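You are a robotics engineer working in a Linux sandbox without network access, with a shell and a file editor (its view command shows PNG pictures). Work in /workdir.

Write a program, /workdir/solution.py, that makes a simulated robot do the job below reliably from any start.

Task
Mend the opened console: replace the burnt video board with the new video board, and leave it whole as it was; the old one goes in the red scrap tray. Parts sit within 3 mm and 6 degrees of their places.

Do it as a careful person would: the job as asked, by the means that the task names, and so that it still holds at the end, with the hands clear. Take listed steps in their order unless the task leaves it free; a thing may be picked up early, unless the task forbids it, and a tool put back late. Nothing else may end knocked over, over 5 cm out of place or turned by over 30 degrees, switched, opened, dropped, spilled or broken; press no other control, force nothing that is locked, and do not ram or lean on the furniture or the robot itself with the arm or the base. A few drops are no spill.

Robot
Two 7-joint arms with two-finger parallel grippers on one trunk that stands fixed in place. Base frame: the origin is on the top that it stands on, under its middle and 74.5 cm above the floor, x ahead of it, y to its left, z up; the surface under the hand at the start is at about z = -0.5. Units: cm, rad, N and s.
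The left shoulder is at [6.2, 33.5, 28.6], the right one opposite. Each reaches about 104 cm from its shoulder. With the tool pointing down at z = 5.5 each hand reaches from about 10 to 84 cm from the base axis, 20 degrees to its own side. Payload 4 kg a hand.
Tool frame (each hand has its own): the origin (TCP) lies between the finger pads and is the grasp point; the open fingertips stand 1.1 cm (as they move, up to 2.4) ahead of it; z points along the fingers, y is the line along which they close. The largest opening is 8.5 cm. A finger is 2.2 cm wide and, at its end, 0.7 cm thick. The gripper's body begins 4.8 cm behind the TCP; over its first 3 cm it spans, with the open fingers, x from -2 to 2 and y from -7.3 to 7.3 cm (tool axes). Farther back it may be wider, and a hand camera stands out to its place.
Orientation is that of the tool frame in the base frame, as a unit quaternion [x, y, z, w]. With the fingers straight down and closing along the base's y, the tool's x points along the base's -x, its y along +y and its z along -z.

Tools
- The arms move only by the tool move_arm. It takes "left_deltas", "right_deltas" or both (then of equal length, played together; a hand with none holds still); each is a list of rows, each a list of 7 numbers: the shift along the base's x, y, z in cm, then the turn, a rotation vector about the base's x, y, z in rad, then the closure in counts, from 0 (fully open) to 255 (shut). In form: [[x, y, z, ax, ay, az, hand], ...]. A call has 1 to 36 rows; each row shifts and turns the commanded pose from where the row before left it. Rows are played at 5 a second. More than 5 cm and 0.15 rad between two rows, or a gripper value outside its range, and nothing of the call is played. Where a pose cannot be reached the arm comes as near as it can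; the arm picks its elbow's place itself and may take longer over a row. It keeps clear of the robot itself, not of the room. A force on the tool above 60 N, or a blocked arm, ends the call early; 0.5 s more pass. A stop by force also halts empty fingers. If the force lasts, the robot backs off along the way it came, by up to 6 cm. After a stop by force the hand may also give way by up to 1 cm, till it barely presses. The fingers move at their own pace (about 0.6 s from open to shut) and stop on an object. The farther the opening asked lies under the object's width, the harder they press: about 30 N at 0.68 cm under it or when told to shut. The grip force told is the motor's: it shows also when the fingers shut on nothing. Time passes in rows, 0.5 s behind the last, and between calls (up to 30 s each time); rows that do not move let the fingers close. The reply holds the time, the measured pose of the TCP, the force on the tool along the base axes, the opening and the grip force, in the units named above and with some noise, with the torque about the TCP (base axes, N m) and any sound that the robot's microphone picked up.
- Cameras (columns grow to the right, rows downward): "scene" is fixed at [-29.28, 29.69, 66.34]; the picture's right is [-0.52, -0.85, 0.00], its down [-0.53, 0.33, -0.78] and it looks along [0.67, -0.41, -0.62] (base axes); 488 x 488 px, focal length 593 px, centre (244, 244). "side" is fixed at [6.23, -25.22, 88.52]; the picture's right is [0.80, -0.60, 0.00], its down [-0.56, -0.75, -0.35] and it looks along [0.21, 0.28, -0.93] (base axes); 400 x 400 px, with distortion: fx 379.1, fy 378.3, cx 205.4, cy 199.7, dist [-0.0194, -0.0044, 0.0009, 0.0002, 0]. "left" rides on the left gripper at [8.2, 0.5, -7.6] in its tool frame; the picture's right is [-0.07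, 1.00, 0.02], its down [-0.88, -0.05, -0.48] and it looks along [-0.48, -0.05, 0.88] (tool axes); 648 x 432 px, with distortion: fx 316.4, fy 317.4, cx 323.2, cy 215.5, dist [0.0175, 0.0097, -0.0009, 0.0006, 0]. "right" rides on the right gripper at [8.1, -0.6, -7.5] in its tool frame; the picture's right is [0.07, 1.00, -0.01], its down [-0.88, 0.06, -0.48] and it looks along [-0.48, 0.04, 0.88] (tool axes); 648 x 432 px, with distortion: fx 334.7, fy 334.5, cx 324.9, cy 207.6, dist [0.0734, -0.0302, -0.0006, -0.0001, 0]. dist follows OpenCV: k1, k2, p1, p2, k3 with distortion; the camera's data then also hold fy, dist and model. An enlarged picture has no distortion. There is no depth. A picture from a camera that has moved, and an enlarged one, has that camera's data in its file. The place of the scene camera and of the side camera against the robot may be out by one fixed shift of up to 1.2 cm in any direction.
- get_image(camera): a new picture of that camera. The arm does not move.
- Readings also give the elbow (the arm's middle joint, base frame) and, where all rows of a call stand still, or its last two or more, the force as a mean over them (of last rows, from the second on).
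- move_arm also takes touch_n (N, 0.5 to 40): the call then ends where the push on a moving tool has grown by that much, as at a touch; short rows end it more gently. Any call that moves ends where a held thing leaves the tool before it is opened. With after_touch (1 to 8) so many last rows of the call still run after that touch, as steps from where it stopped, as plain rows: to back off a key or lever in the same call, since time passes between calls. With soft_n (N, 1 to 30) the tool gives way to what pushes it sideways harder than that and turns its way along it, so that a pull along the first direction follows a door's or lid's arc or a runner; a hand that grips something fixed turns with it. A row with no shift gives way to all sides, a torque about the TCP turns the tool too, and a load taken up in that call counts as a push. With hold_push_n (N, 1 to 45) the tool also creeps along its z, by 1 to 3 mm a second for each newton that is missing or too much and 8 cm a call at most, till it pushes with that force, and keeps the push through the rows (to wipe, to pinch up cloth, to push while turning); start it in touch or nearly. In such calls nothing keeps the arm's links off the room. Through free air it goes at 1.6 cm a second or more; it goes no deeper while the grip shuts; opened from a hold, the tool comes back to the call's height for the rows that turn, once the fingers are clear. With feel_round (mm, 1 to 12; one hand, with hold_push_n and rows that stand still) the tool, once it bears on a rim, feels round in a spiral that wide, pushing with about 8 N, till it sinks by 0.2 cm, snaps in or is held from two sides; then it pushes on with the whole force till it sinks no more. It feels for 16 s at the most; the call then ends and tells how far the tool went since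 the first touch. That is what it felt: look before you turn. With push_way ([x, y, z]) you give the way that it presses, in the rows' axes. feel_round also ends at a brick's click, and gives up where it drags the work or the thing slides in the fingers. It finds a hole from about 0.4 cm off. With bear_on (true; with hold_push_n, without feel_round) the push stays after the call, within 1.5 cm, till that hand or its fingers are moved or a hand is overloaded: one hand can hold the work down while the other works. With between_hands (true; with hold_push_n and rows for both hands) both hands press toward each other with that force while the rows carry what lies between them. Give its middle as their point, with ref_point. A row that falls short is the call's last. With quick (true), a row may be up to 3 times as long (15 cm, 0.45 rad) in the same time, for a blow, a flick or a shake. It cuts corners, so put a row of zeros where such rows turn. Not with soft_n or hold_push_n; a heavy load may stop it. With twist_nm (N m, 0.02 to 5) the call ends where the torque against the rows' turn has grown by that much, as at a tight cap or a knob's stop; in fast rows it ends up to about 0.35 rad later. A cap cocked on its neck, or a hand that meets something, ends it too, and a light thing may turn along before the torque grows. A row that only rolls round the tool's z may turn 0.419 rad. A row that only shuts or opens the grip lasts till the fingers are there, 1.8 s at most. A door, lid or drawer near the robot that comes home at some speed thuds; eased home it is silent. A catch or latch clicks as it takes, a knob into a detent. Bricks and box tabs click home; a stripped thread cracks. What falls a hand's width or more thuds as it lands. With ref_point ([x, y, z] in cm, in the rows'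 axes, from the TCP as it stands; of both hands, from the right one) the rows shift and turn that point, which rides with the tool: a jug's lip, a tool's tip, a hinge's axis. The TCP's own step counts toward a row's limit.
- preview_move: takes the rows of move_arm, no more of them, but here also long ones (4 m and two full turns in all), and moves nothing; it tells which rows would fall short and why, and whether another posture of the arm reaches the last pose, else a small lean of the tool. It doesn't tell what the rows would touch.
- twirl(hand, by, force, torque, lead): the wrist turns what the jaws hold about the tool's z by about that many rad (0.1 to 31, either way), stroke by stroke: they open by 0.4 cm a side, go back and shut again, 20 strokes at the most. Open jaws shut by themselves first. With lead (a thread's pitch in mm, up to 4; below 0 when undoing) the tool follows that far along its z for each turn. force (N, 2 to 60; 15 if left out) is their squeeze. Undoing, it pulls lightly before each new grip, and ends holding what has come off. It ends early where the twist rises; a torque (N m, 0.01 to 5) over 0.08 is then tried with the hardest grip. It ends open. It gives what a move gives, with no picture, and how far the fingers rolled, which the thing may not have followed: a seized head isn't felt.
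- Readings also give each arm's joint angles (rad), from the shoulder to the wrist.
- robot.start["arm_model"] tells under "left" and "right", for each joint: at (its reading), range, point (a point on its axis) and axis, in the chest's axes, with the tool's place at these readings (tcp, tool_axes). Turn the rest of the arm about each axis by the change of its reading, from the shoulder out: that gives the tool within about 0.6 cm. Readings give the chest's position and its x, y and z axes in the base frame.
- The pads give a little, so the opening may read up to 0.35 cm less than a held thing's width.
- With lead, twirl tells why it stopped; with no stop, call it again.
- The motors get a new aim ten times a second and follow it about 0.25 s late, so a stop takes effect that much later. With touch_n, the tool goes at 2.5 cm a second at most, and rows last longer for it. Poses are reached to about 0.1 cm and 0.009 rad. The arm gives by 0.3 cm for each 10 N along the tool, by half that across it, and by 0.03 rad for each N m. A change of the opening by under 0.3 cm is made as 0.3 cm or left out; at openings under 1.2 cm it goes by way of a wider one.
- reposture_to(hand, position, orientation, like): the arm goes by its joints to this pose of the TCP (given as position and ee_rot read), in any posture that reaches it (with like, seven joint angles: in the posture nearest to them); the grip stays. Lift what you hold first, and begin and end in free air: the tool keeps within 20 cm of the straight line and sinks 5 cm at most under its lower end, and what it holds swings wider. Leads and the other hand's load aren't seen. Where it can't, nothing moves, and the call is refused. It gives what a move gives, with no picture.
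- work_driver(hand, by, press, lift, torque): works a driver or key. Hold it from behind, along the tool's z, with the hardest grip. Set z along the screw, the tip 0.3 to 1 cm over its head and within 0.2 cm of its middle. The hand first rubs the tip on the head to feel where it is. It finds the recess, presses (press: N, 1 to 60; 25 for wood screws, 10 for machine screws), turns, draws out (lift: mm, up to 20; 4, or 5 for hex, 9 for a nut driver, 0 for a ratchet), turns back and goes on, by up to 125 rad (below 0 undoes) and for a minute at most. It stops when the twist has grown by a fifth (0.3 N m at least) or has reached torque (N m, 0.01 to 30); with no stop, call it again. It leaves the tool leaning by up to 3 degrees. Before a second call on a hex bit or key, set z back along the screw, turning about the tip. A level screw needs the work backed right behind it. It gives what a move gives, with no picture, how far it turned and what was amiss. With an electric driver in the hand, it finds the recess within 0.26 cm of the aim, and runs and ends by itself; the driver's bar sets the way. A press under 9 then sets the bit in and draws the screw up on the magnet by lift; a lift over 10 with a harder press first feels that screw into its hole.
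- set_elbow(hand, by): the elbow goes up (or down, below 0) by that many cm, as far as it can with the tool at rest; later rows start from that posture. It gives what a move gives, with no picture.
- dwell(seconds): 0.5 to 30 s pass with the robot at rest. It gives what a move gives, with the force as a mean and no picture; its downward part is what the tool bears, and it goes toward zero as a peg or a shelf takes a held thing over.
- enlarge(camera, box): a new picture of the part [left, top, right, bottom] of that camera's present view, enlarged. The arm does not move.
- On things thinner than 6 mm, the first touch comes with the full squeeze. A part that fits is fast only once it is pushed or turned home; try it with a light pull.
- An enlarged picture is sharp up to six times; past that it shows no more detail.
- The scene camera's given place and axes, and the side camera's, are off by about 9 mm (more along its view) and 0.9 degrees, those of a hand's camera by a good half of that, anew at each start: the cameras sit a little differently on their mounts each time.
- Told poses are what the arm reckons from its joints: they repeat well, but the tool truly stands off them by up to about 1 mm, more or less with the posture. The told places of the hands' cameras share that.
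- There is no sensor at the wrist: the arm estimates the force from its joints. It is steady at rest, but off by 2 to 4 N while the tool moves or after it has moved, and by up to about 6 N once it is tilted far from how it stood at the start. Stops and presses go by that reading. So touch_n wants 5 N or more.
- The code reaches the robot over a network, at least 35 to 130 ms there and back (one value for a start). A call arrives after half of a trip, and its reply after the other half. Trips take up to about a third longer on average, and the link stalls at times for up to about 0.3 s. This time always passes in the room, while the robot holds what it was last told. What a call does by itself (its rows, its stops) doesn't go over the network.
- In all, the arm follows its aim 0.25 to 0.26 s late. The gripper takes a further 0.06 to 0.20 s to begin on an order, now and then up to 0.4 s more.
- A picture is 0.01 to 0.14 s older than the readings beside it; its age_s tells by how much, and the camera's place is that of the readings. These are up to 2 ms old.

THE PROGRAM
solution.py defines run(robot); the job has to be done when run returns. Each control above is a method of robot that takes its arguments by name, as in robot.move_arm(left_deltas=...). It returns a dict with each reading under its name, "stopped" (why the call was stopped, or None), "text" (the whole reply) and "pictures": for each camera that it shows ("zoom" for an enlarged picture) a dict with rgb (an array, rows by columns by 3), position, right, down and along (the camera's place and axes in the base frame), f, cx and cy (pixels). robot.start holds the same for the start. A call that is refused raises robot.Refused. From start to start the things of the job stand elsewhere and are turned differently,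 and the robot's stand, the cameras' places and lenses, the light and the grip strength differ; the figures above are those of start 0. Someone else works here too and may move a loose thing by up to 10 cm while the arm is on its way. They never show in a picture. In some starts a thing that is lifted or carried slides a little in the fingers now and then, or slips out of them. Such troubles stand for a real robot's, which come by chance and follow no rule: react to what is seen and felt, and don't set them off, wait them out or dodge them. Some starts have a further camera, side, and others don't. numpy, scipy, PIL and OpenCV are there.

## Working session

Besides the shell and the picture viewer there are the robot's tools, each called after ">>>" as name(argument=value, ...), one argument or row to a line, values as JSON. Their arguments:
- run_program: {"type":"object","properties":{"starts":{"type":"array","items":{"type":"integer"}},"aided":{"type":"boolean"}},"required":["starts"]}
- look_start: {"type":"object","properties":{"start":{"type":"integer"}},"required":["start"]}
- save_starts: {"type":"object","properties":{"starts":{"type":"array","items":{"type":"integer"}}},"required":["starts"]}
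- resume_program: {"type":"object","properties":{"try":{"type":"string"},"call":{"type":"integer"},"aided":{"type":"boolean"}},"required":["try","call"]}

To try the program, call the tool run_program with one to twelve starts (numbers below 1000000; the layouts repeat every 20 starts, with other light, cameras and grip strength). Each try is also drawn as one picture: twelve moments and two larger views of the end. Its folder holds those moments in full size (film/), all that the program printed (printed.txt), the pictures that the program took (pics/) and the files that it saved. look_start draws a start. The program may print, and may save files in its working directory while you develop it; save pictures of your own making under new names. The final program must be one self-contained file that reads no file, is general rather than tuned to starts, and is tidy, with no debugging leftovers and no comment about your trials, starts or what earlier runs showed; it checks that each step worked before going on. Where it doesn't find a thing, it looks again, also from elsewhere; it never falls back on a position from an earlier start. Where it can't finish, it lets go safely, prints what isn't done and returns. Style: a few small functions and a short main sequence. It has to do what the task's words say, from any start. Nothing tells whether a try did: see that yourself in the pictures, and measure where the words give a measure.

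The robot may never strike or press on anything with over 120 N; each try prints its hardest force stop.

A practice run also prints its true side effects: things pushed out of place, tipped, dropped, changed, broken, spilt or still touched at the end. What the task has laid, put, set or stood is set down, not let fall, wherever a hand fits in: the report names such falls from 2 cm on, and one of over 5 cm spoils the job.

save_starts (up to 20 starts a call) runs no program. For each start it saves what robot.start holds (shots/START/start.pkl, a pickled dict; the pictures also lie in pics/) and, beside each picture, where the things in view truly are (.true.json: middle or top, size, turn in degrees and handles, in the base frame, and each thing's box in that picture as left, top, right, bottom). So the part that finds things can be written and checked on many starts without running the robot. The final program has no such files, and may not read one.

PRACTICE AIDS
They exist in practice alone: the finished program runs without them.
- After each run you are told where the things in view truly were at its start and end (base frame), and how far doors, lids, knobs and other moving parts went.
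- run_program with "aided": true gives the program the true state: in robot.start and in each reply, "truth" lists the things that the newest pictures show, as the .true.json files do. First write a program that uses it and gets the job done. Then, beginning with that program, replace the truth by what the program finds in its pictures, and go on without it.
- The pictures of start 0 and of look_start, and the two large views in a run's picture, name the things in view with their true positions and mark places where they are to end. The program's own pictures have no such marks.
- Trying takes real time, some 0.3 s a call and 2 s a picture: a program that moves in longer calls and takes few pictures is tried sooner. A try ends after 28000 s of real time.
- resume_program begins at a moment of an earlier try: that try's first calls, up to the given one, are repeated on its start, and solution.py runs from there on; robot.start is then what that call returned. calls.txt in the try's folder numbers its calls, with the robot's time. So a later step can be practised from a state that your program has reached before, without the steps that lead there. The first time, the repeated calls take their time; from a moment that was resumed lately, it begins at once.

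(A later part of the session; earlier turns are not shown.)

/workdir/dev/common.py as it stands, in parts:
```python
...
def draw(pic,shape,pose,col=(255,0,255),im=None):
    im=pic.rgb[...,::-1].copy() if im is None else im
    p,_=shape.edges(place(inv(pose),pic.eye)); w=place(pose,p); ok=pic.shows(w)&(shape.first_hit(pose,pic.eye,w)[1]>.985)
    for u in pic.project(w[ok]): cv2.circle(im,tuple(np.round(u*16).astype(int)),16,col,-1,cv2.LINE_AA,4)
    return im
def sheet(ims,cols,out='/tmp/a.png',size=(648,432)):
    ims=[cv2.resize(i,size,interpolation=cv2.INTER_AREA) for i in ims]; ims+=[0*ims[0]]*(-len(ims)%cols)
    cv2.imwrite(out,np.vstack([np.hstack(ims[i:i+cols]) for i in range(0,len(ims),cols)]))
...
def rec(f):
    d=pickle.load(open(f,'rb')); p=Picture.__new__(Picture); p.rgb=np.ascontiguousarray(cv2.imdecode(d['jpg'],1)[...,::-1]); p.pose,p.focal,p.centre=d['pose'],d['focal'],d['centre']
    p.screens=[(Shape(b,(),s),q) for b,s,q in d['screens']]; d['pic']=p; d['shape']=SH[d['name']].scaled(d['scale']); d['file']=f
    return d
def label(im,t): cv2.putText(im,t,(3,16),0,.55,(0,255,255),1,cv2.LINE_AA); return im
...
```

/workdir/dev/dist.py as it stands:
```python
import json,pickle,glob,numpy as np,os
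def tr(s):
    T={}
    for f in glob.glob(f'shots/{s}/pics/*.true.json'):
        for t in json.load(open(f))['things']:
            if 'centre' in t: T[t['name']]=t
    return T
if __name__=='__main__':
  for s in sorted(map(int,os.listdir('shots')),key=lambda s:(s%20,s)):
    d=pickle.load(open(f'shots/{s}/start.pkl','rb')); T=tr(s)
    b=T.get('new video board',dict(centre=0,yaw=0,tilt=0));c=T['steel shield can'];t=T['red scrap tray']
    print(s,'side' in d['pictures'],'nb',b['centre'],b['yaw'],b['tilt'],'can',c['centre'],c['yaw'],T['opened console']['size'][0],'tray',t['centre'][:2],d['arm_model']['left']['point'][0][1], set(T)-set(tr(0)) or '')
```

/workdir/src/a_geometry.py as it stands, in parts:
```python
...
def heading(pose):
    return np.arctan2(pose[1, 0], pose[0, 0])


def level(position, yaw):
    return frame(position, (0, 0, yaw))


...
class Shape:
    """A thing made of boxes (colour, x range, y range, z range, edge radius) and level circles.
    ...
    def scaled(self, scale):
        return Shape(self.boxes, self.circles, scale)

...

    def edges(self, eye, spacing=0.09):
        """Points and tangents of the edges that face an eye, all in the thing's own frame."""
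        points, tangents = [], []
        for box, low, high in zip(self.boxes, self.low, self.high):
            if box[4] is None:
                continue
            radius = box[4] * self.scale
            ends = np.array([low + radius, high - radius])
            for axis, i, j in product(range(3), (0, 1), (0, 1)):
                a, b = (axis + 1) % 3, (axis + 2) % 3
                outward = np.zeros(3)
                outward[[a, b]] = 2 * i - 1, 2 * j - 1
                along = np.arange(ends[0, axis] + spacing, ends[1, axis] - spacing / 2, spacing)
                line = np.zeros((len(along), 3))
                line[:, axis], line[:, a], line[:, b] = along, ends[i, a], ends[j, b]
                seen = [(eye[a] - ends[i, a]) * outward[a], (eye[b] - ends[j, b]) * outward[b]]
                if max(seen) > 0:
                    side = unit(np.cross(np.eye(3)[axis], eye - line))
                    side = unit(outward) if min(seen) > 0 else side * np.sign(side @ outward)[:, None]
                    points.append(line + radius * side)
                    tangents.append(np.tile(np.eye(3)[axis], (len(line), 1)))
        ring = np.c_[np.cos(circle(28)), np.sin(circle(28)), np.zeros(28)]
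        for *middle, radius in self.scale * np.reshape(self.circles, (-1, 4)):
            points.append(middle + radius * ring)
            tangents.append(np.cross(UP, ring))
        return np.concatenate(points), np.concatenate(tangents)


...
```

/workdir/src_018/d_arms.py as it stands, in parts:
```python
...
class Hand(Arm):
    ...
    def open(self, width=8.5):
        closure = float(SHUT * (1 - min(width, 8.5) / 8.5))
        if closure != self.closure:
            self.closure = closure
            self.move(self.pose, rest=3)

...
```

>>> run_program(
  starts=[28,29,30,32,33,34,35,36],
  aided=true,
)

```text
start 28: the program ran to its end; ended at 599 s after 468 calls; force stops 0; side effects: none; picture: runs/022_start28/film.png
truly, at the start (base frame, cm): new video board middle [44.0, -24.7, 1.2], turned -39.0 degrees; steel shield can middle [32.4, -9.2, 3.1], turned -101.0 degrees; red scrap tray top [37.8, 17.0, 0.9], turned 73.0 degrees; video board leaflet middle [64.6, -5.4, 13.0], turned -87.0 degrees; opened console middle [38.6, -5.6, 2.8], turned -101.0 degrees; red scrap tray middle [37.8, 17.0, 1.7], turned -107.0 degrees; teal job board middle [37.4, -7.0, 0.5], turned -87.0 degrees
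truly, at the end (base frame, cm): new video board middle [39.7, -17.1, 3.2], turned -38.0 degrees; steel shield can middle [25.9, -8.9, 1.5], turned -101.0 degrees; burnt video board middle [37.4, 16.8, 1.6], turned -56.0 degrees; red scrap tray top [37.8, 17.1, 0.9], turned 73.0 degrees; opened console middle [38.7, -5.5, 2.8], turned -101.0 degrees; teal job board middle [37.4, -6.9, 0.5], turned -87.0 degrees; video board leaflet middle [64.6, -5.4, 13.0], turned -87.0 degrees; red scrap tray middle [37.8, 17.1, 1.7], turned -107.0 degrees
Trouble: the burnt board is not between the fingers.
Trouble: the new board is not between the fingers.
Trouble: the new board is not between the fingers.
Trouble: the fingers met something beside the new board.
Trouble: the fingers met something beside the new board.
Trouble: the fingers met something beside the new board.
Not done: fit the new board; put the shield can back
calls 468 real 598 s cpu 24

start 29: the program ran to its end; ended at 567 s after 452 calls; force stops 0; side effects: none; picture: runs/022_start29/film.png
truly, at the start (base frame, cm): new video board middle [41.1, -23.7, 0.9], turned 121.0 degrees; steel shield can middle [25.9, -9.1, 3.0], turned -74.0 degrees; red scrap tray top [25.5, 19.8, 0.5], turned 39.0 degrees; video board leaflet middle [57.3, -0.2, 12.6], turned -80.0 degrees; opened console middle [30.2, -2.5, 2.7], turned -74.0 degrees; teal job board middle [30.5, -5.0, 0.1], turned -80.0 degrees; red scrap tray middle [25.5, 19.8, 1.4], turned -141.0 degrees
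truly, at the end (base frame, cm): new video board middle [36.2, -17.0, 0.9], turned 121.0 degrees; steel shield can middle [19.8, -11.2, 1.2], turned -74.0 degrees; burnt video board middle [24.7, 19.4, 1.3], turned -49.0 degrees; red scrap tray top [25.5, 19.8, 0.5], turned 39.0 degrees; teal job board middle [30.5, -5.0, 0.1], turned -80.0 degrees; opened console middle [30.2, -2.5, 2.7], turned -74.0 degrees; video board leaflet middle [57.3, -0.2, 12.6], turned -80.0 degrees; red scrap tray middle [25.5, 19.8, 1.4], turned -141.0 degrees; yellow plug middle [37.1, -78.7, -0.1], turned 10.0 degrees
Trouble: the burnt board is not between the fingers.
Trouble: the new board is not between the fingers.
Trouble: the fingers met something beside the new board.
Trouble: the fingers met something beside the new board.
Trouble: the fingers met something beside the new board.
Trouble: the fingers met something beside the new board.
Not done: fit the new board; put the shield can back
calls 452 real 541 s cpu 15

start 30: the program ran to its end; ended at 534 s after 425 calls; force stops 0; side effects: none; picture: runs/022_start30/film.png
truly, at the start (base frame, cm): new video board middle [45.0, -9.5, 1.4], turned -89.0 degrees; steel shield can middle [33.4, -1.4, 3.4], turned -75.0 degrees; red scrap tray top [34.3, 26.9, 1.0], turned -100.0 degrees; red scrap tray middle [34.3, 26.9, 1.8], turned 80.0 degrees; video board leaflet middle [62.1, 5.9, 13.1], turned -82.0 degrees; opened console middle [37.6, 4.9, 3.1], turned -75.0 degrees; teal job board middle [35.1, 2.0, 0.7], turned -82.0 degrees
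truly, at the end (base frame, cm): new video board middle [40.0, -4.5, 3.1], turned -89.0 degrees; steel shield can middle [25.8, -3.8, 1.7], turned -75.0 degrees; burnt video board middle [34.2, 26.3, 1.7], turned -42.0 degrees; red scrap tray top [34.3, 26.9, 1.0], turned -100.0 degrees; opened console middle [37.7, 4.9, 3.1], turned -75.0 degrees; teal job board middle [35.1, 2.0, 0.7], turned -82.0 degrees; video board leaflet middle [62.1, 5.9, 13.1], turned -82.0 degrees; red scrap tray middle [34.3, 26.9, 1.8], turned 80.0 degrees
Trouble: the burnt board is not between the fingers.
Trouble: the new board is not between the fingers.
Trouble: the fingers met something beside the new board.
Trouble: the fingers met something beside the new board.
Trouble: the fingers met something beside the new board.
Trouble: the fingers met something beside the new board.
Not done: fit the new board; put the shield can back
calls 425 real 512 s cpu 17

start 32: the program ran to its end; ended at 765 s after 644 calls; force stops 0; side effects: none; picture: runs/022_start32/film.png
truly, at the start (base frame, cm): new video board middle [40.4, -25.2, 1.3], turned -83.0 degrees; steel shield can middle [28.6, -8.2, 3.5], turned -79.0 degrees; red scrap tray top [30.6, 19.3, 1.0], turned -68.0 degrees; opened console middle [33.7, -1.8, 3.2], turned -79.0 degrees; video board leaflet middle [59.2, 0.0, 13.0], turned -79.0 degrees; red scrap tray middle [30.6, 19.3, 1.8], turned 112.0 degrees; teal job board middle [32.4, -5.0, 0.5], turned -79.0 degrees
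truly, at the end (base frame, cm): new video board middle [28.6, -8.2, 3.5], turned -80.0 degrees; steel shield can middle [18.8, -9.5, 1.7], turned -85.0 degrees; burnt video board middle [30.2, 19.0, 1.7], turned -58.0 degrees; red scrap tray top [30.6, 19.3, 1.0], turned -68.0 degrees; red scrap tray middle [30.6, 19.3, 1.8], turned 112.0 degrees; teal job board middle [32.4, -5.0, 0.5], turned -79.0 degrees; opened console middle [33.7, -1.8, 3.2], turned -79.0 degrees; video board leaflet middle [59.2, 0.0, 13.0], turned -79.0 degrees
Trouble: the shield can is not where it was expected.
Trouble: the burnt board is not between the fingers.
Trouble: the fingers met something beside the burnt board.
Trouble: the new board is not where it was expected.
Trouble: the new board is not between the fingers.
Trouble: the new board is not between the fingers.
Trouble: the shield can is not between the fingers.
lost shield can

start 33: the program ran to its end; ended at 503 s after 420 calls; force stops 0; side effects: none; picture: runs/022_start33/film.png
truly, at the start (base frame, cm): new video board middle [37.8, -21.4, 0.8], turned 124.0 degrees; steel shield can middle [29.1, -9.0, 2.9], turned -88.0 degrees; red scrap tray top [32.3, 17.1, 0.5], turned -163.0 degrees; video board leaflet middle [58.9, -7.3, 12.6], turned -89.0 degrees; opened console middle [34.8, -3.8, 2.6], turned -88.0 degrees; red scrap tray middle [32.3, 17.1, 1.3], turned 17.0 degrees; teal job board middle [31.6, -8.0, 0.1], turned -89.0 degrees
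truly, at the end (base frame, cm): new video board middle [36.9, -17.3, 2.4], turned 137.0 degrees; steel shield can middle [22.6, -9.4, 1.2], turned -88.0 degrees; burnt video board middle [31.9, 17.0, 1.2], turned -76.0 degrees; red scrap tray top [32.3, 17.1, 0.5], turned -163.0 degrees; opened console middle [34.8, -3.7, 2.6], turned -88.0 degrees; teal job board middle [31.7, -8.0, 0.1], turned -89.0 degrees; video board leaflet middle [58.9, -7.3, 12.6], turned -89.0 degrees; red scrap tray middle [32.3, 17.1, 1.3], turned 17.0 degrees
Trouble: the burnt board is not between the fingers.
Trouble: the new board is not between the fingers.
Trouble: the new board is not between the fingers.
lost new board

start 34: the program ran to its end; ended at 665 s after 592 calls; force stops 0; side effects: none; picture: runs/022_start34/film.png
truly, at the start (base frame, cm): new video board middle [48.2, -22.5, 1.4], turned -65.0 degrees; steel shield can middle [36.7, -10.2, 3.5], turned -60.0 degrees; red scrap tray top [35.3, 18.9, 1.0], turned -137.0 degrees; video board leaflet middle [63.6, 2.0, 13.2], turned -76.0 degrees; opened console middle [39.3, -2.7, 3.2], turned -60.0 degrees; red scrap tray middle [35.3, 18.9, 1.8], turned 43.0 degrees; teal job board middle [37.2, -4.4, 0.7], turned -76.0 degrees
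truly, at the end (base frame, cm): new video board middle [36.7, -10.1, 3.5], turned -60.0 degrees; steel shield can middle [28.4, -16.8, 1.8], turned -59.0 degrees; burnt video board middle [34.3, 18.3, 1.8], turned -56.0 degrees; red scrap tray top [35.3, 18.9, 1.1], turned -137.0 degrees; teal job board middle [37.2, -4.4, 0.7], turned -76.0 degrees; opened console middle [39.3, -2.6, 3.2], turned -60.0 degrees; red scrap tray middle [35.3, 18.9, 1.8], turned 43.0 degrees; video board leaflet middle [63.6, 2.0, 13.2], turned -76.0 degrees
Trouble: the burnt board is not between the fingers.
Trouble: the new board is not between the fingers.
Trouble: the new board is not between the fingers.
Trouble: the shield can is not between the fingers.
Trouble: the shield can is not between the fingers.
lost shield can

start 35: the program ran to its end; ended at 498 s after 409 calls; force stops 0; side effects: none; picture: runs/022_start35/film.png
truly, at the start (base frame, cm): new video board middle [36.9, -16.0, 1.6], turned -3.0 degrees; steel shield can middle [28.1, -1.5, 3.3], turned -88.0 degrees; red scrap tray top [34.6, 25.4, 0.8], turned -82.0 degrees; video board leaflet middle [59.4, 2.0, 12.9], turned -88.0 degrees; opened console middle [34.0, 4.0, 3.0], turned -88.0 degrees; teal job board middle [32.1, 1.1, 0.4], turned -88.0 degrees; red scrap tray middle [34.6, 25.4, 1.6], turned 98.0 degrees
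truly, at the end (base frame, cm): new video board middle [38.5, -12.3, 1.1], turned 4.0 degrees; steel shield can middle [20.9, -3.5, 1.5], turned -88.0 degrees; burnt video board middle [34.0, 25.0, 1.5], turned -75.0 degrees; red scrap tray top [34.6, 25.4, 0.8], turned -82.0 degrees; teal job board middle [32.2, 1.1, 0.4], turned -88.0 degrees; opened console middle [34.0, 4.0, 3.0], turned -88.0 degrees; video board leaflet middle [59.4, 2.0, 12.9], turned -88.0 degrees; red scrap tray middle [34.6, 25.4, 1.6], turned 98.0 degrees
Trouble: the burnt board is not between the fingers.
Trouble: the new board is not where it was expected.
Trouble: the new board is not between the fingers.
Trouble: the new board is not between the fingers.
lost new board

start 36: the program ran to its end; ended at 582 s after 480 calls; force stops 0; side effects: none; picture: runs/022_start36/film.png
truly, at the start (base frame, cm): new video board middle [42.1, -23.2, 1.4], turned 35.0 degrees; steel shield can middle [30.9, -5.6, 3.4], turned -102.0 degrees; red scrap tray top [38.9, 20.0, 1.1], turned 165.0 degrees; opened console middle [37.3, -2.1, 3.1], turned -102.0 degrees; red scrap tray middle [38.9, 20.0, 1.9], turned -15.0 degrees; video board leaflet middle [63.3, -8.8, 13.3], turned -96.0 degrees; teal job board middle [36.2, -6.0, 0.8], turned -96.0 degrees
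truly, at the end (base frame, cm): new video board middle [30.9, -5.6, 3.3], turned -102.0 degrees; steel shield can middle [21.0, -2.6, 1.8], turned -109.0 degrees; burnt video board middle [38.3, 19.8, 1.8], turned -81.0 degrees; red scrap tray top [38.9, 20.1, 1.1], turned 165.0 degrees; teal job board middle [36.2, -6.0, 0.8], turned -96.0 degrees; red scrap tray middle [38.9, 20.1, 1.9], turned -15.0 degrees; opened console middle [37.4, -2.1, 3.1], turned -102.0 degrees; video board leaflet middle [63.3, -8.8, 13.3], turned -96.0 degrees
Trouble: the burnt board is not between the fingers.
Trouble: the new board is not between the fingers.
Trouble: the new board is not between the fingers.
Trouble: there is no safe way to get there.
Trouble: the shield can is not between the fingers.
lost shield can
```

```bash
cd /workdir; grep DROP runs/022_start*/log.txt | sed 's/runs.022_//; s/.log.txt//; s/  */ /g' | grep -v burnt; grep -h "DROP burnt" runs/022_start*/log.txt | awk '{print $NF}' | tr '\n' ' '; cat > /tmp/t.py <<'E'
exec(open('/workdir/dev/common.py').read())
ims=[]
for s,k in ((28,'new'),(29,'new'),(30,'new'),(33,'new'),(35,'new'),(32,'shield'),(34,'shield'),(36,'shield')):
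    n=int([l for l in open(f'runs/022_start{s}/log.txt') if 'DROP' in l][-1].split()[0])
    f=[f for f in sorted(glob.glob(f'runs/022_start{s}/*spot_{k}.pkl')) if int(os.path.basename(f)[:3])>n][0]
    d=rec(f); ims.append(label(d['pic'].rgb[...,::-1].copy(),f[9:]))
d=rec('runs/021_start26/432_spot_shield.pkl'); ims.append(d['pic'].rgb[...,::-1].copy())
sheet(ims,3,size=(440,293))
E
python /tmp/t.py
```

```text
start28:287 374.4 DROP new board after 4.4 console xyz [ 9.8 11.54 2.55] landed [ 9.77 11.52 -1.04] tilt 0
start28:339 440.1 DROP new board after 4.0 console xyz [6.91 8.85 3.81] landed [6.58 8.86 0.99] tilt 12
start29:256 324.6 DROP new board after 8.5 console xyz [10.48 7.63 2.39] landed [10.49 7.68 -0.88] tilt 0
start30:254 327.6 DROP new board after 7.2 console xyz [4.75 5.33 3.98] landed [4.66 5.43 0.93] tilt 7
start32:409 505.2 DROP new board after 4.2 console xyz [20.01 0.9 2.37] landed [19.98 0.87 -1. ] tilt 0
start32:465 573.6 DROP new board after 7.8 console xyz [12.24 1.39 2.5 ] landed [12.31 1.46 -0.97] tilt 0
start32:570 701.1 DROP shield can after 2.8 console xyz [-0.26 -3.71 2.66] landed [-0.5 -9.84 -0.55] tilt 180
start33:278 336.3 DROP new board after 8.2 console xyz [13.77 10.12 2.4 ] landed [13.88 10.28 -1. ] tilt 0
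start33:332 407.2 DROP new board after 5.8 console xyz [8.79 7.71 2.42] landed [8.55 7.65 0.45] tilt 42
start34:297 350.3 DROP new board after 3.8 console xyz [12.62 3.52 2.46] landed [12.65 3.48 -1.07] tilt 0
start34:348 411.3 DROP new board after 7.4 console xyz [5.42 2.85 2.48] landed [5.2 2.91 0.93] tilt 7
start34:463 540.8 DROP shield can after 5.1 console xyz [ 3.74 -7.3 2.59] landed [ 3.82 -7.43 -0.64] tilt 0
start34:514 602.3 DROP shield can after 5.1 console xyz [ 1.95 -2.8 2.49] landed [ 1.53 -10.6 -0.77] tilt 180
start35:283 356.0 DROP new board after 2.7 console xyz [14.9 15.73 2.46] landed [14.82 15.69 -1.08] tilt 0
start35:322 398.9 DROP new board after 7.8 console xyz [ 9.09 10.51 2.51] landed [11.2 10.01 -1.06] tilt 180
start36:247 319.9 DROP new board after 3.2 console xyz [12.32 12.68 2.58] landed [12.28 12.69 -1.04] tilt 0
start36:286 361.7 DROP new board after 5.3 console xyz [8.06 9.43 3.83] landed [7.95 9.5 0.54] tilt 43
start36:390 495.5 DROP shield can after 3.8 console xyz [-0.26 -2.59 2.52] landed [ -0.8 -10.35 -0.59] tilt 180
19 6 4 0 19 12 19 19 
```

View /tmp/a.png

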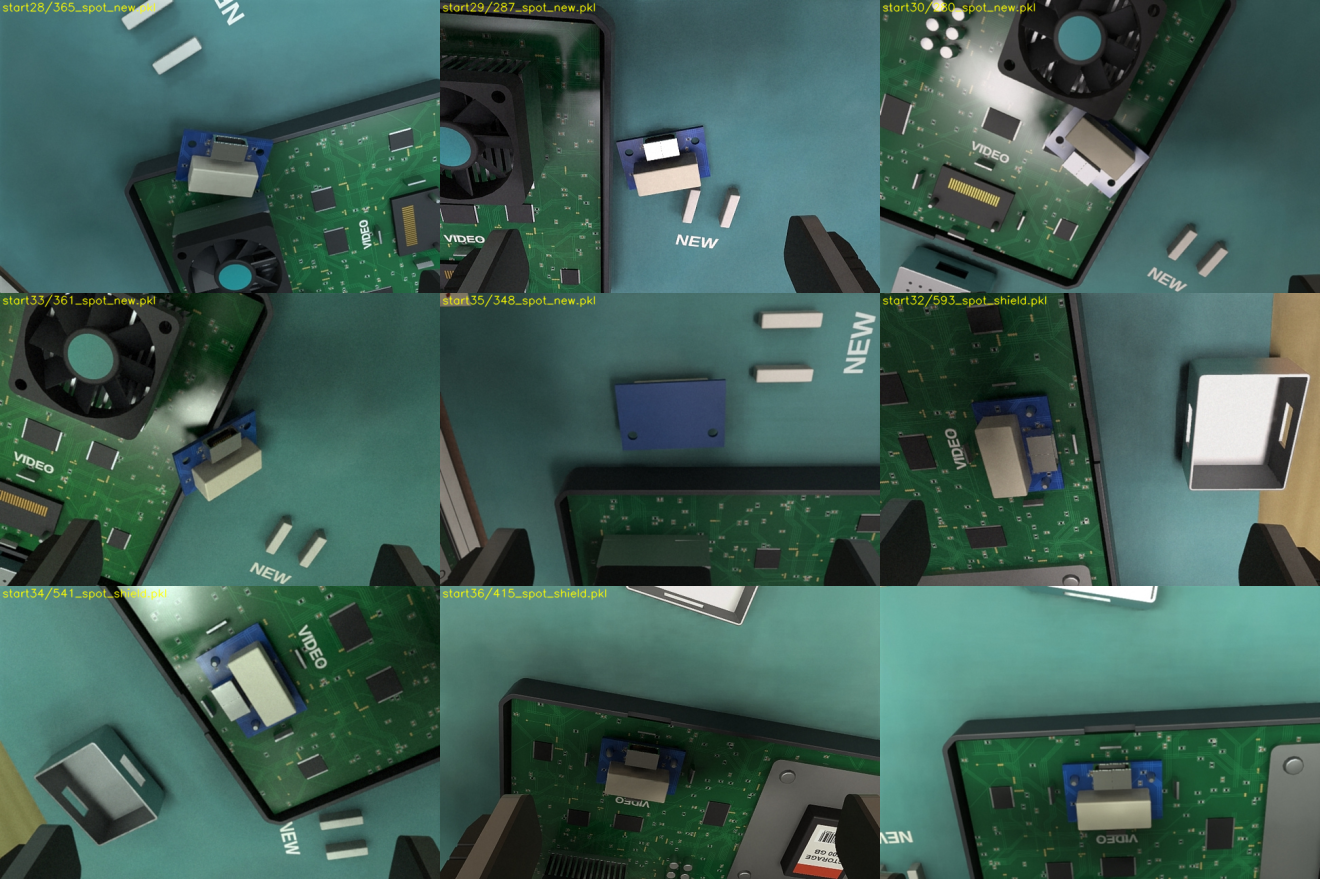

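```bash
cd /workdir; cat > /tmp/t.py <<'E'
exec(open('/workdir/dev/common.py').read())
H=0.8
S=Shape([("grey", (-17.5, 7.5), (-3.1, -2.75), (-1.7, H), 0),("grey", (-17.5, 7.5), (14.55,14.9), (-1.7, H), 0),("grey", (7.15, 7.5), (-3.1,14.9), (-1.7, H), 0),("grey", (-17.5, -17.15), (-3.1,14.9), (-1.7, H), 0),
 ("grey", (0.0, 5.0), (7.8, 12.8), (0, 3.2), 0),("grey", (-16.2, -7.0), (-1.8, 8.2), (0, 0.3), 0),("grey", (-13.4, -9.8), (0.7, 5.7), (0, 1.1), 0),("grey", (-16.3, -5.7), (10.0, 13.8), (0, 2.6), 0)])
ims=[]
for f,n in (('022_start36/415_spot_shield',36),('022_start29/287_spot_new',29),('020_start20/173_spot_burnt',20),('022_start28/365_spot_new',28)):
    d=rec(f'runs/{f}.pkl'); k=int(f.split('/')[1][:3])
    g=[g for g in sorted(glob.glob(f'runs/{f.split("/")[0]}/*measure_shield.pkl'))][0]; c=rec(g)['after']; c=level(c[:3,3],heading(c))
    ims.append(draw(d['pic'],S.scaled(d['scale']),c))
sheet(ims,2)
E
sed -i 's/spacing=0.09/spacing=0.09/' src/a_geometry.py; sed -i 's/p,_=shape.edges(place(inv(pose),pic.eye));/p,_=shape.edges(place(inv(pose),pic.eye),.09 if shape.radius<5 else .3);/' dev/common.py; python /tmp/t.py
```

```text
(no output)
```

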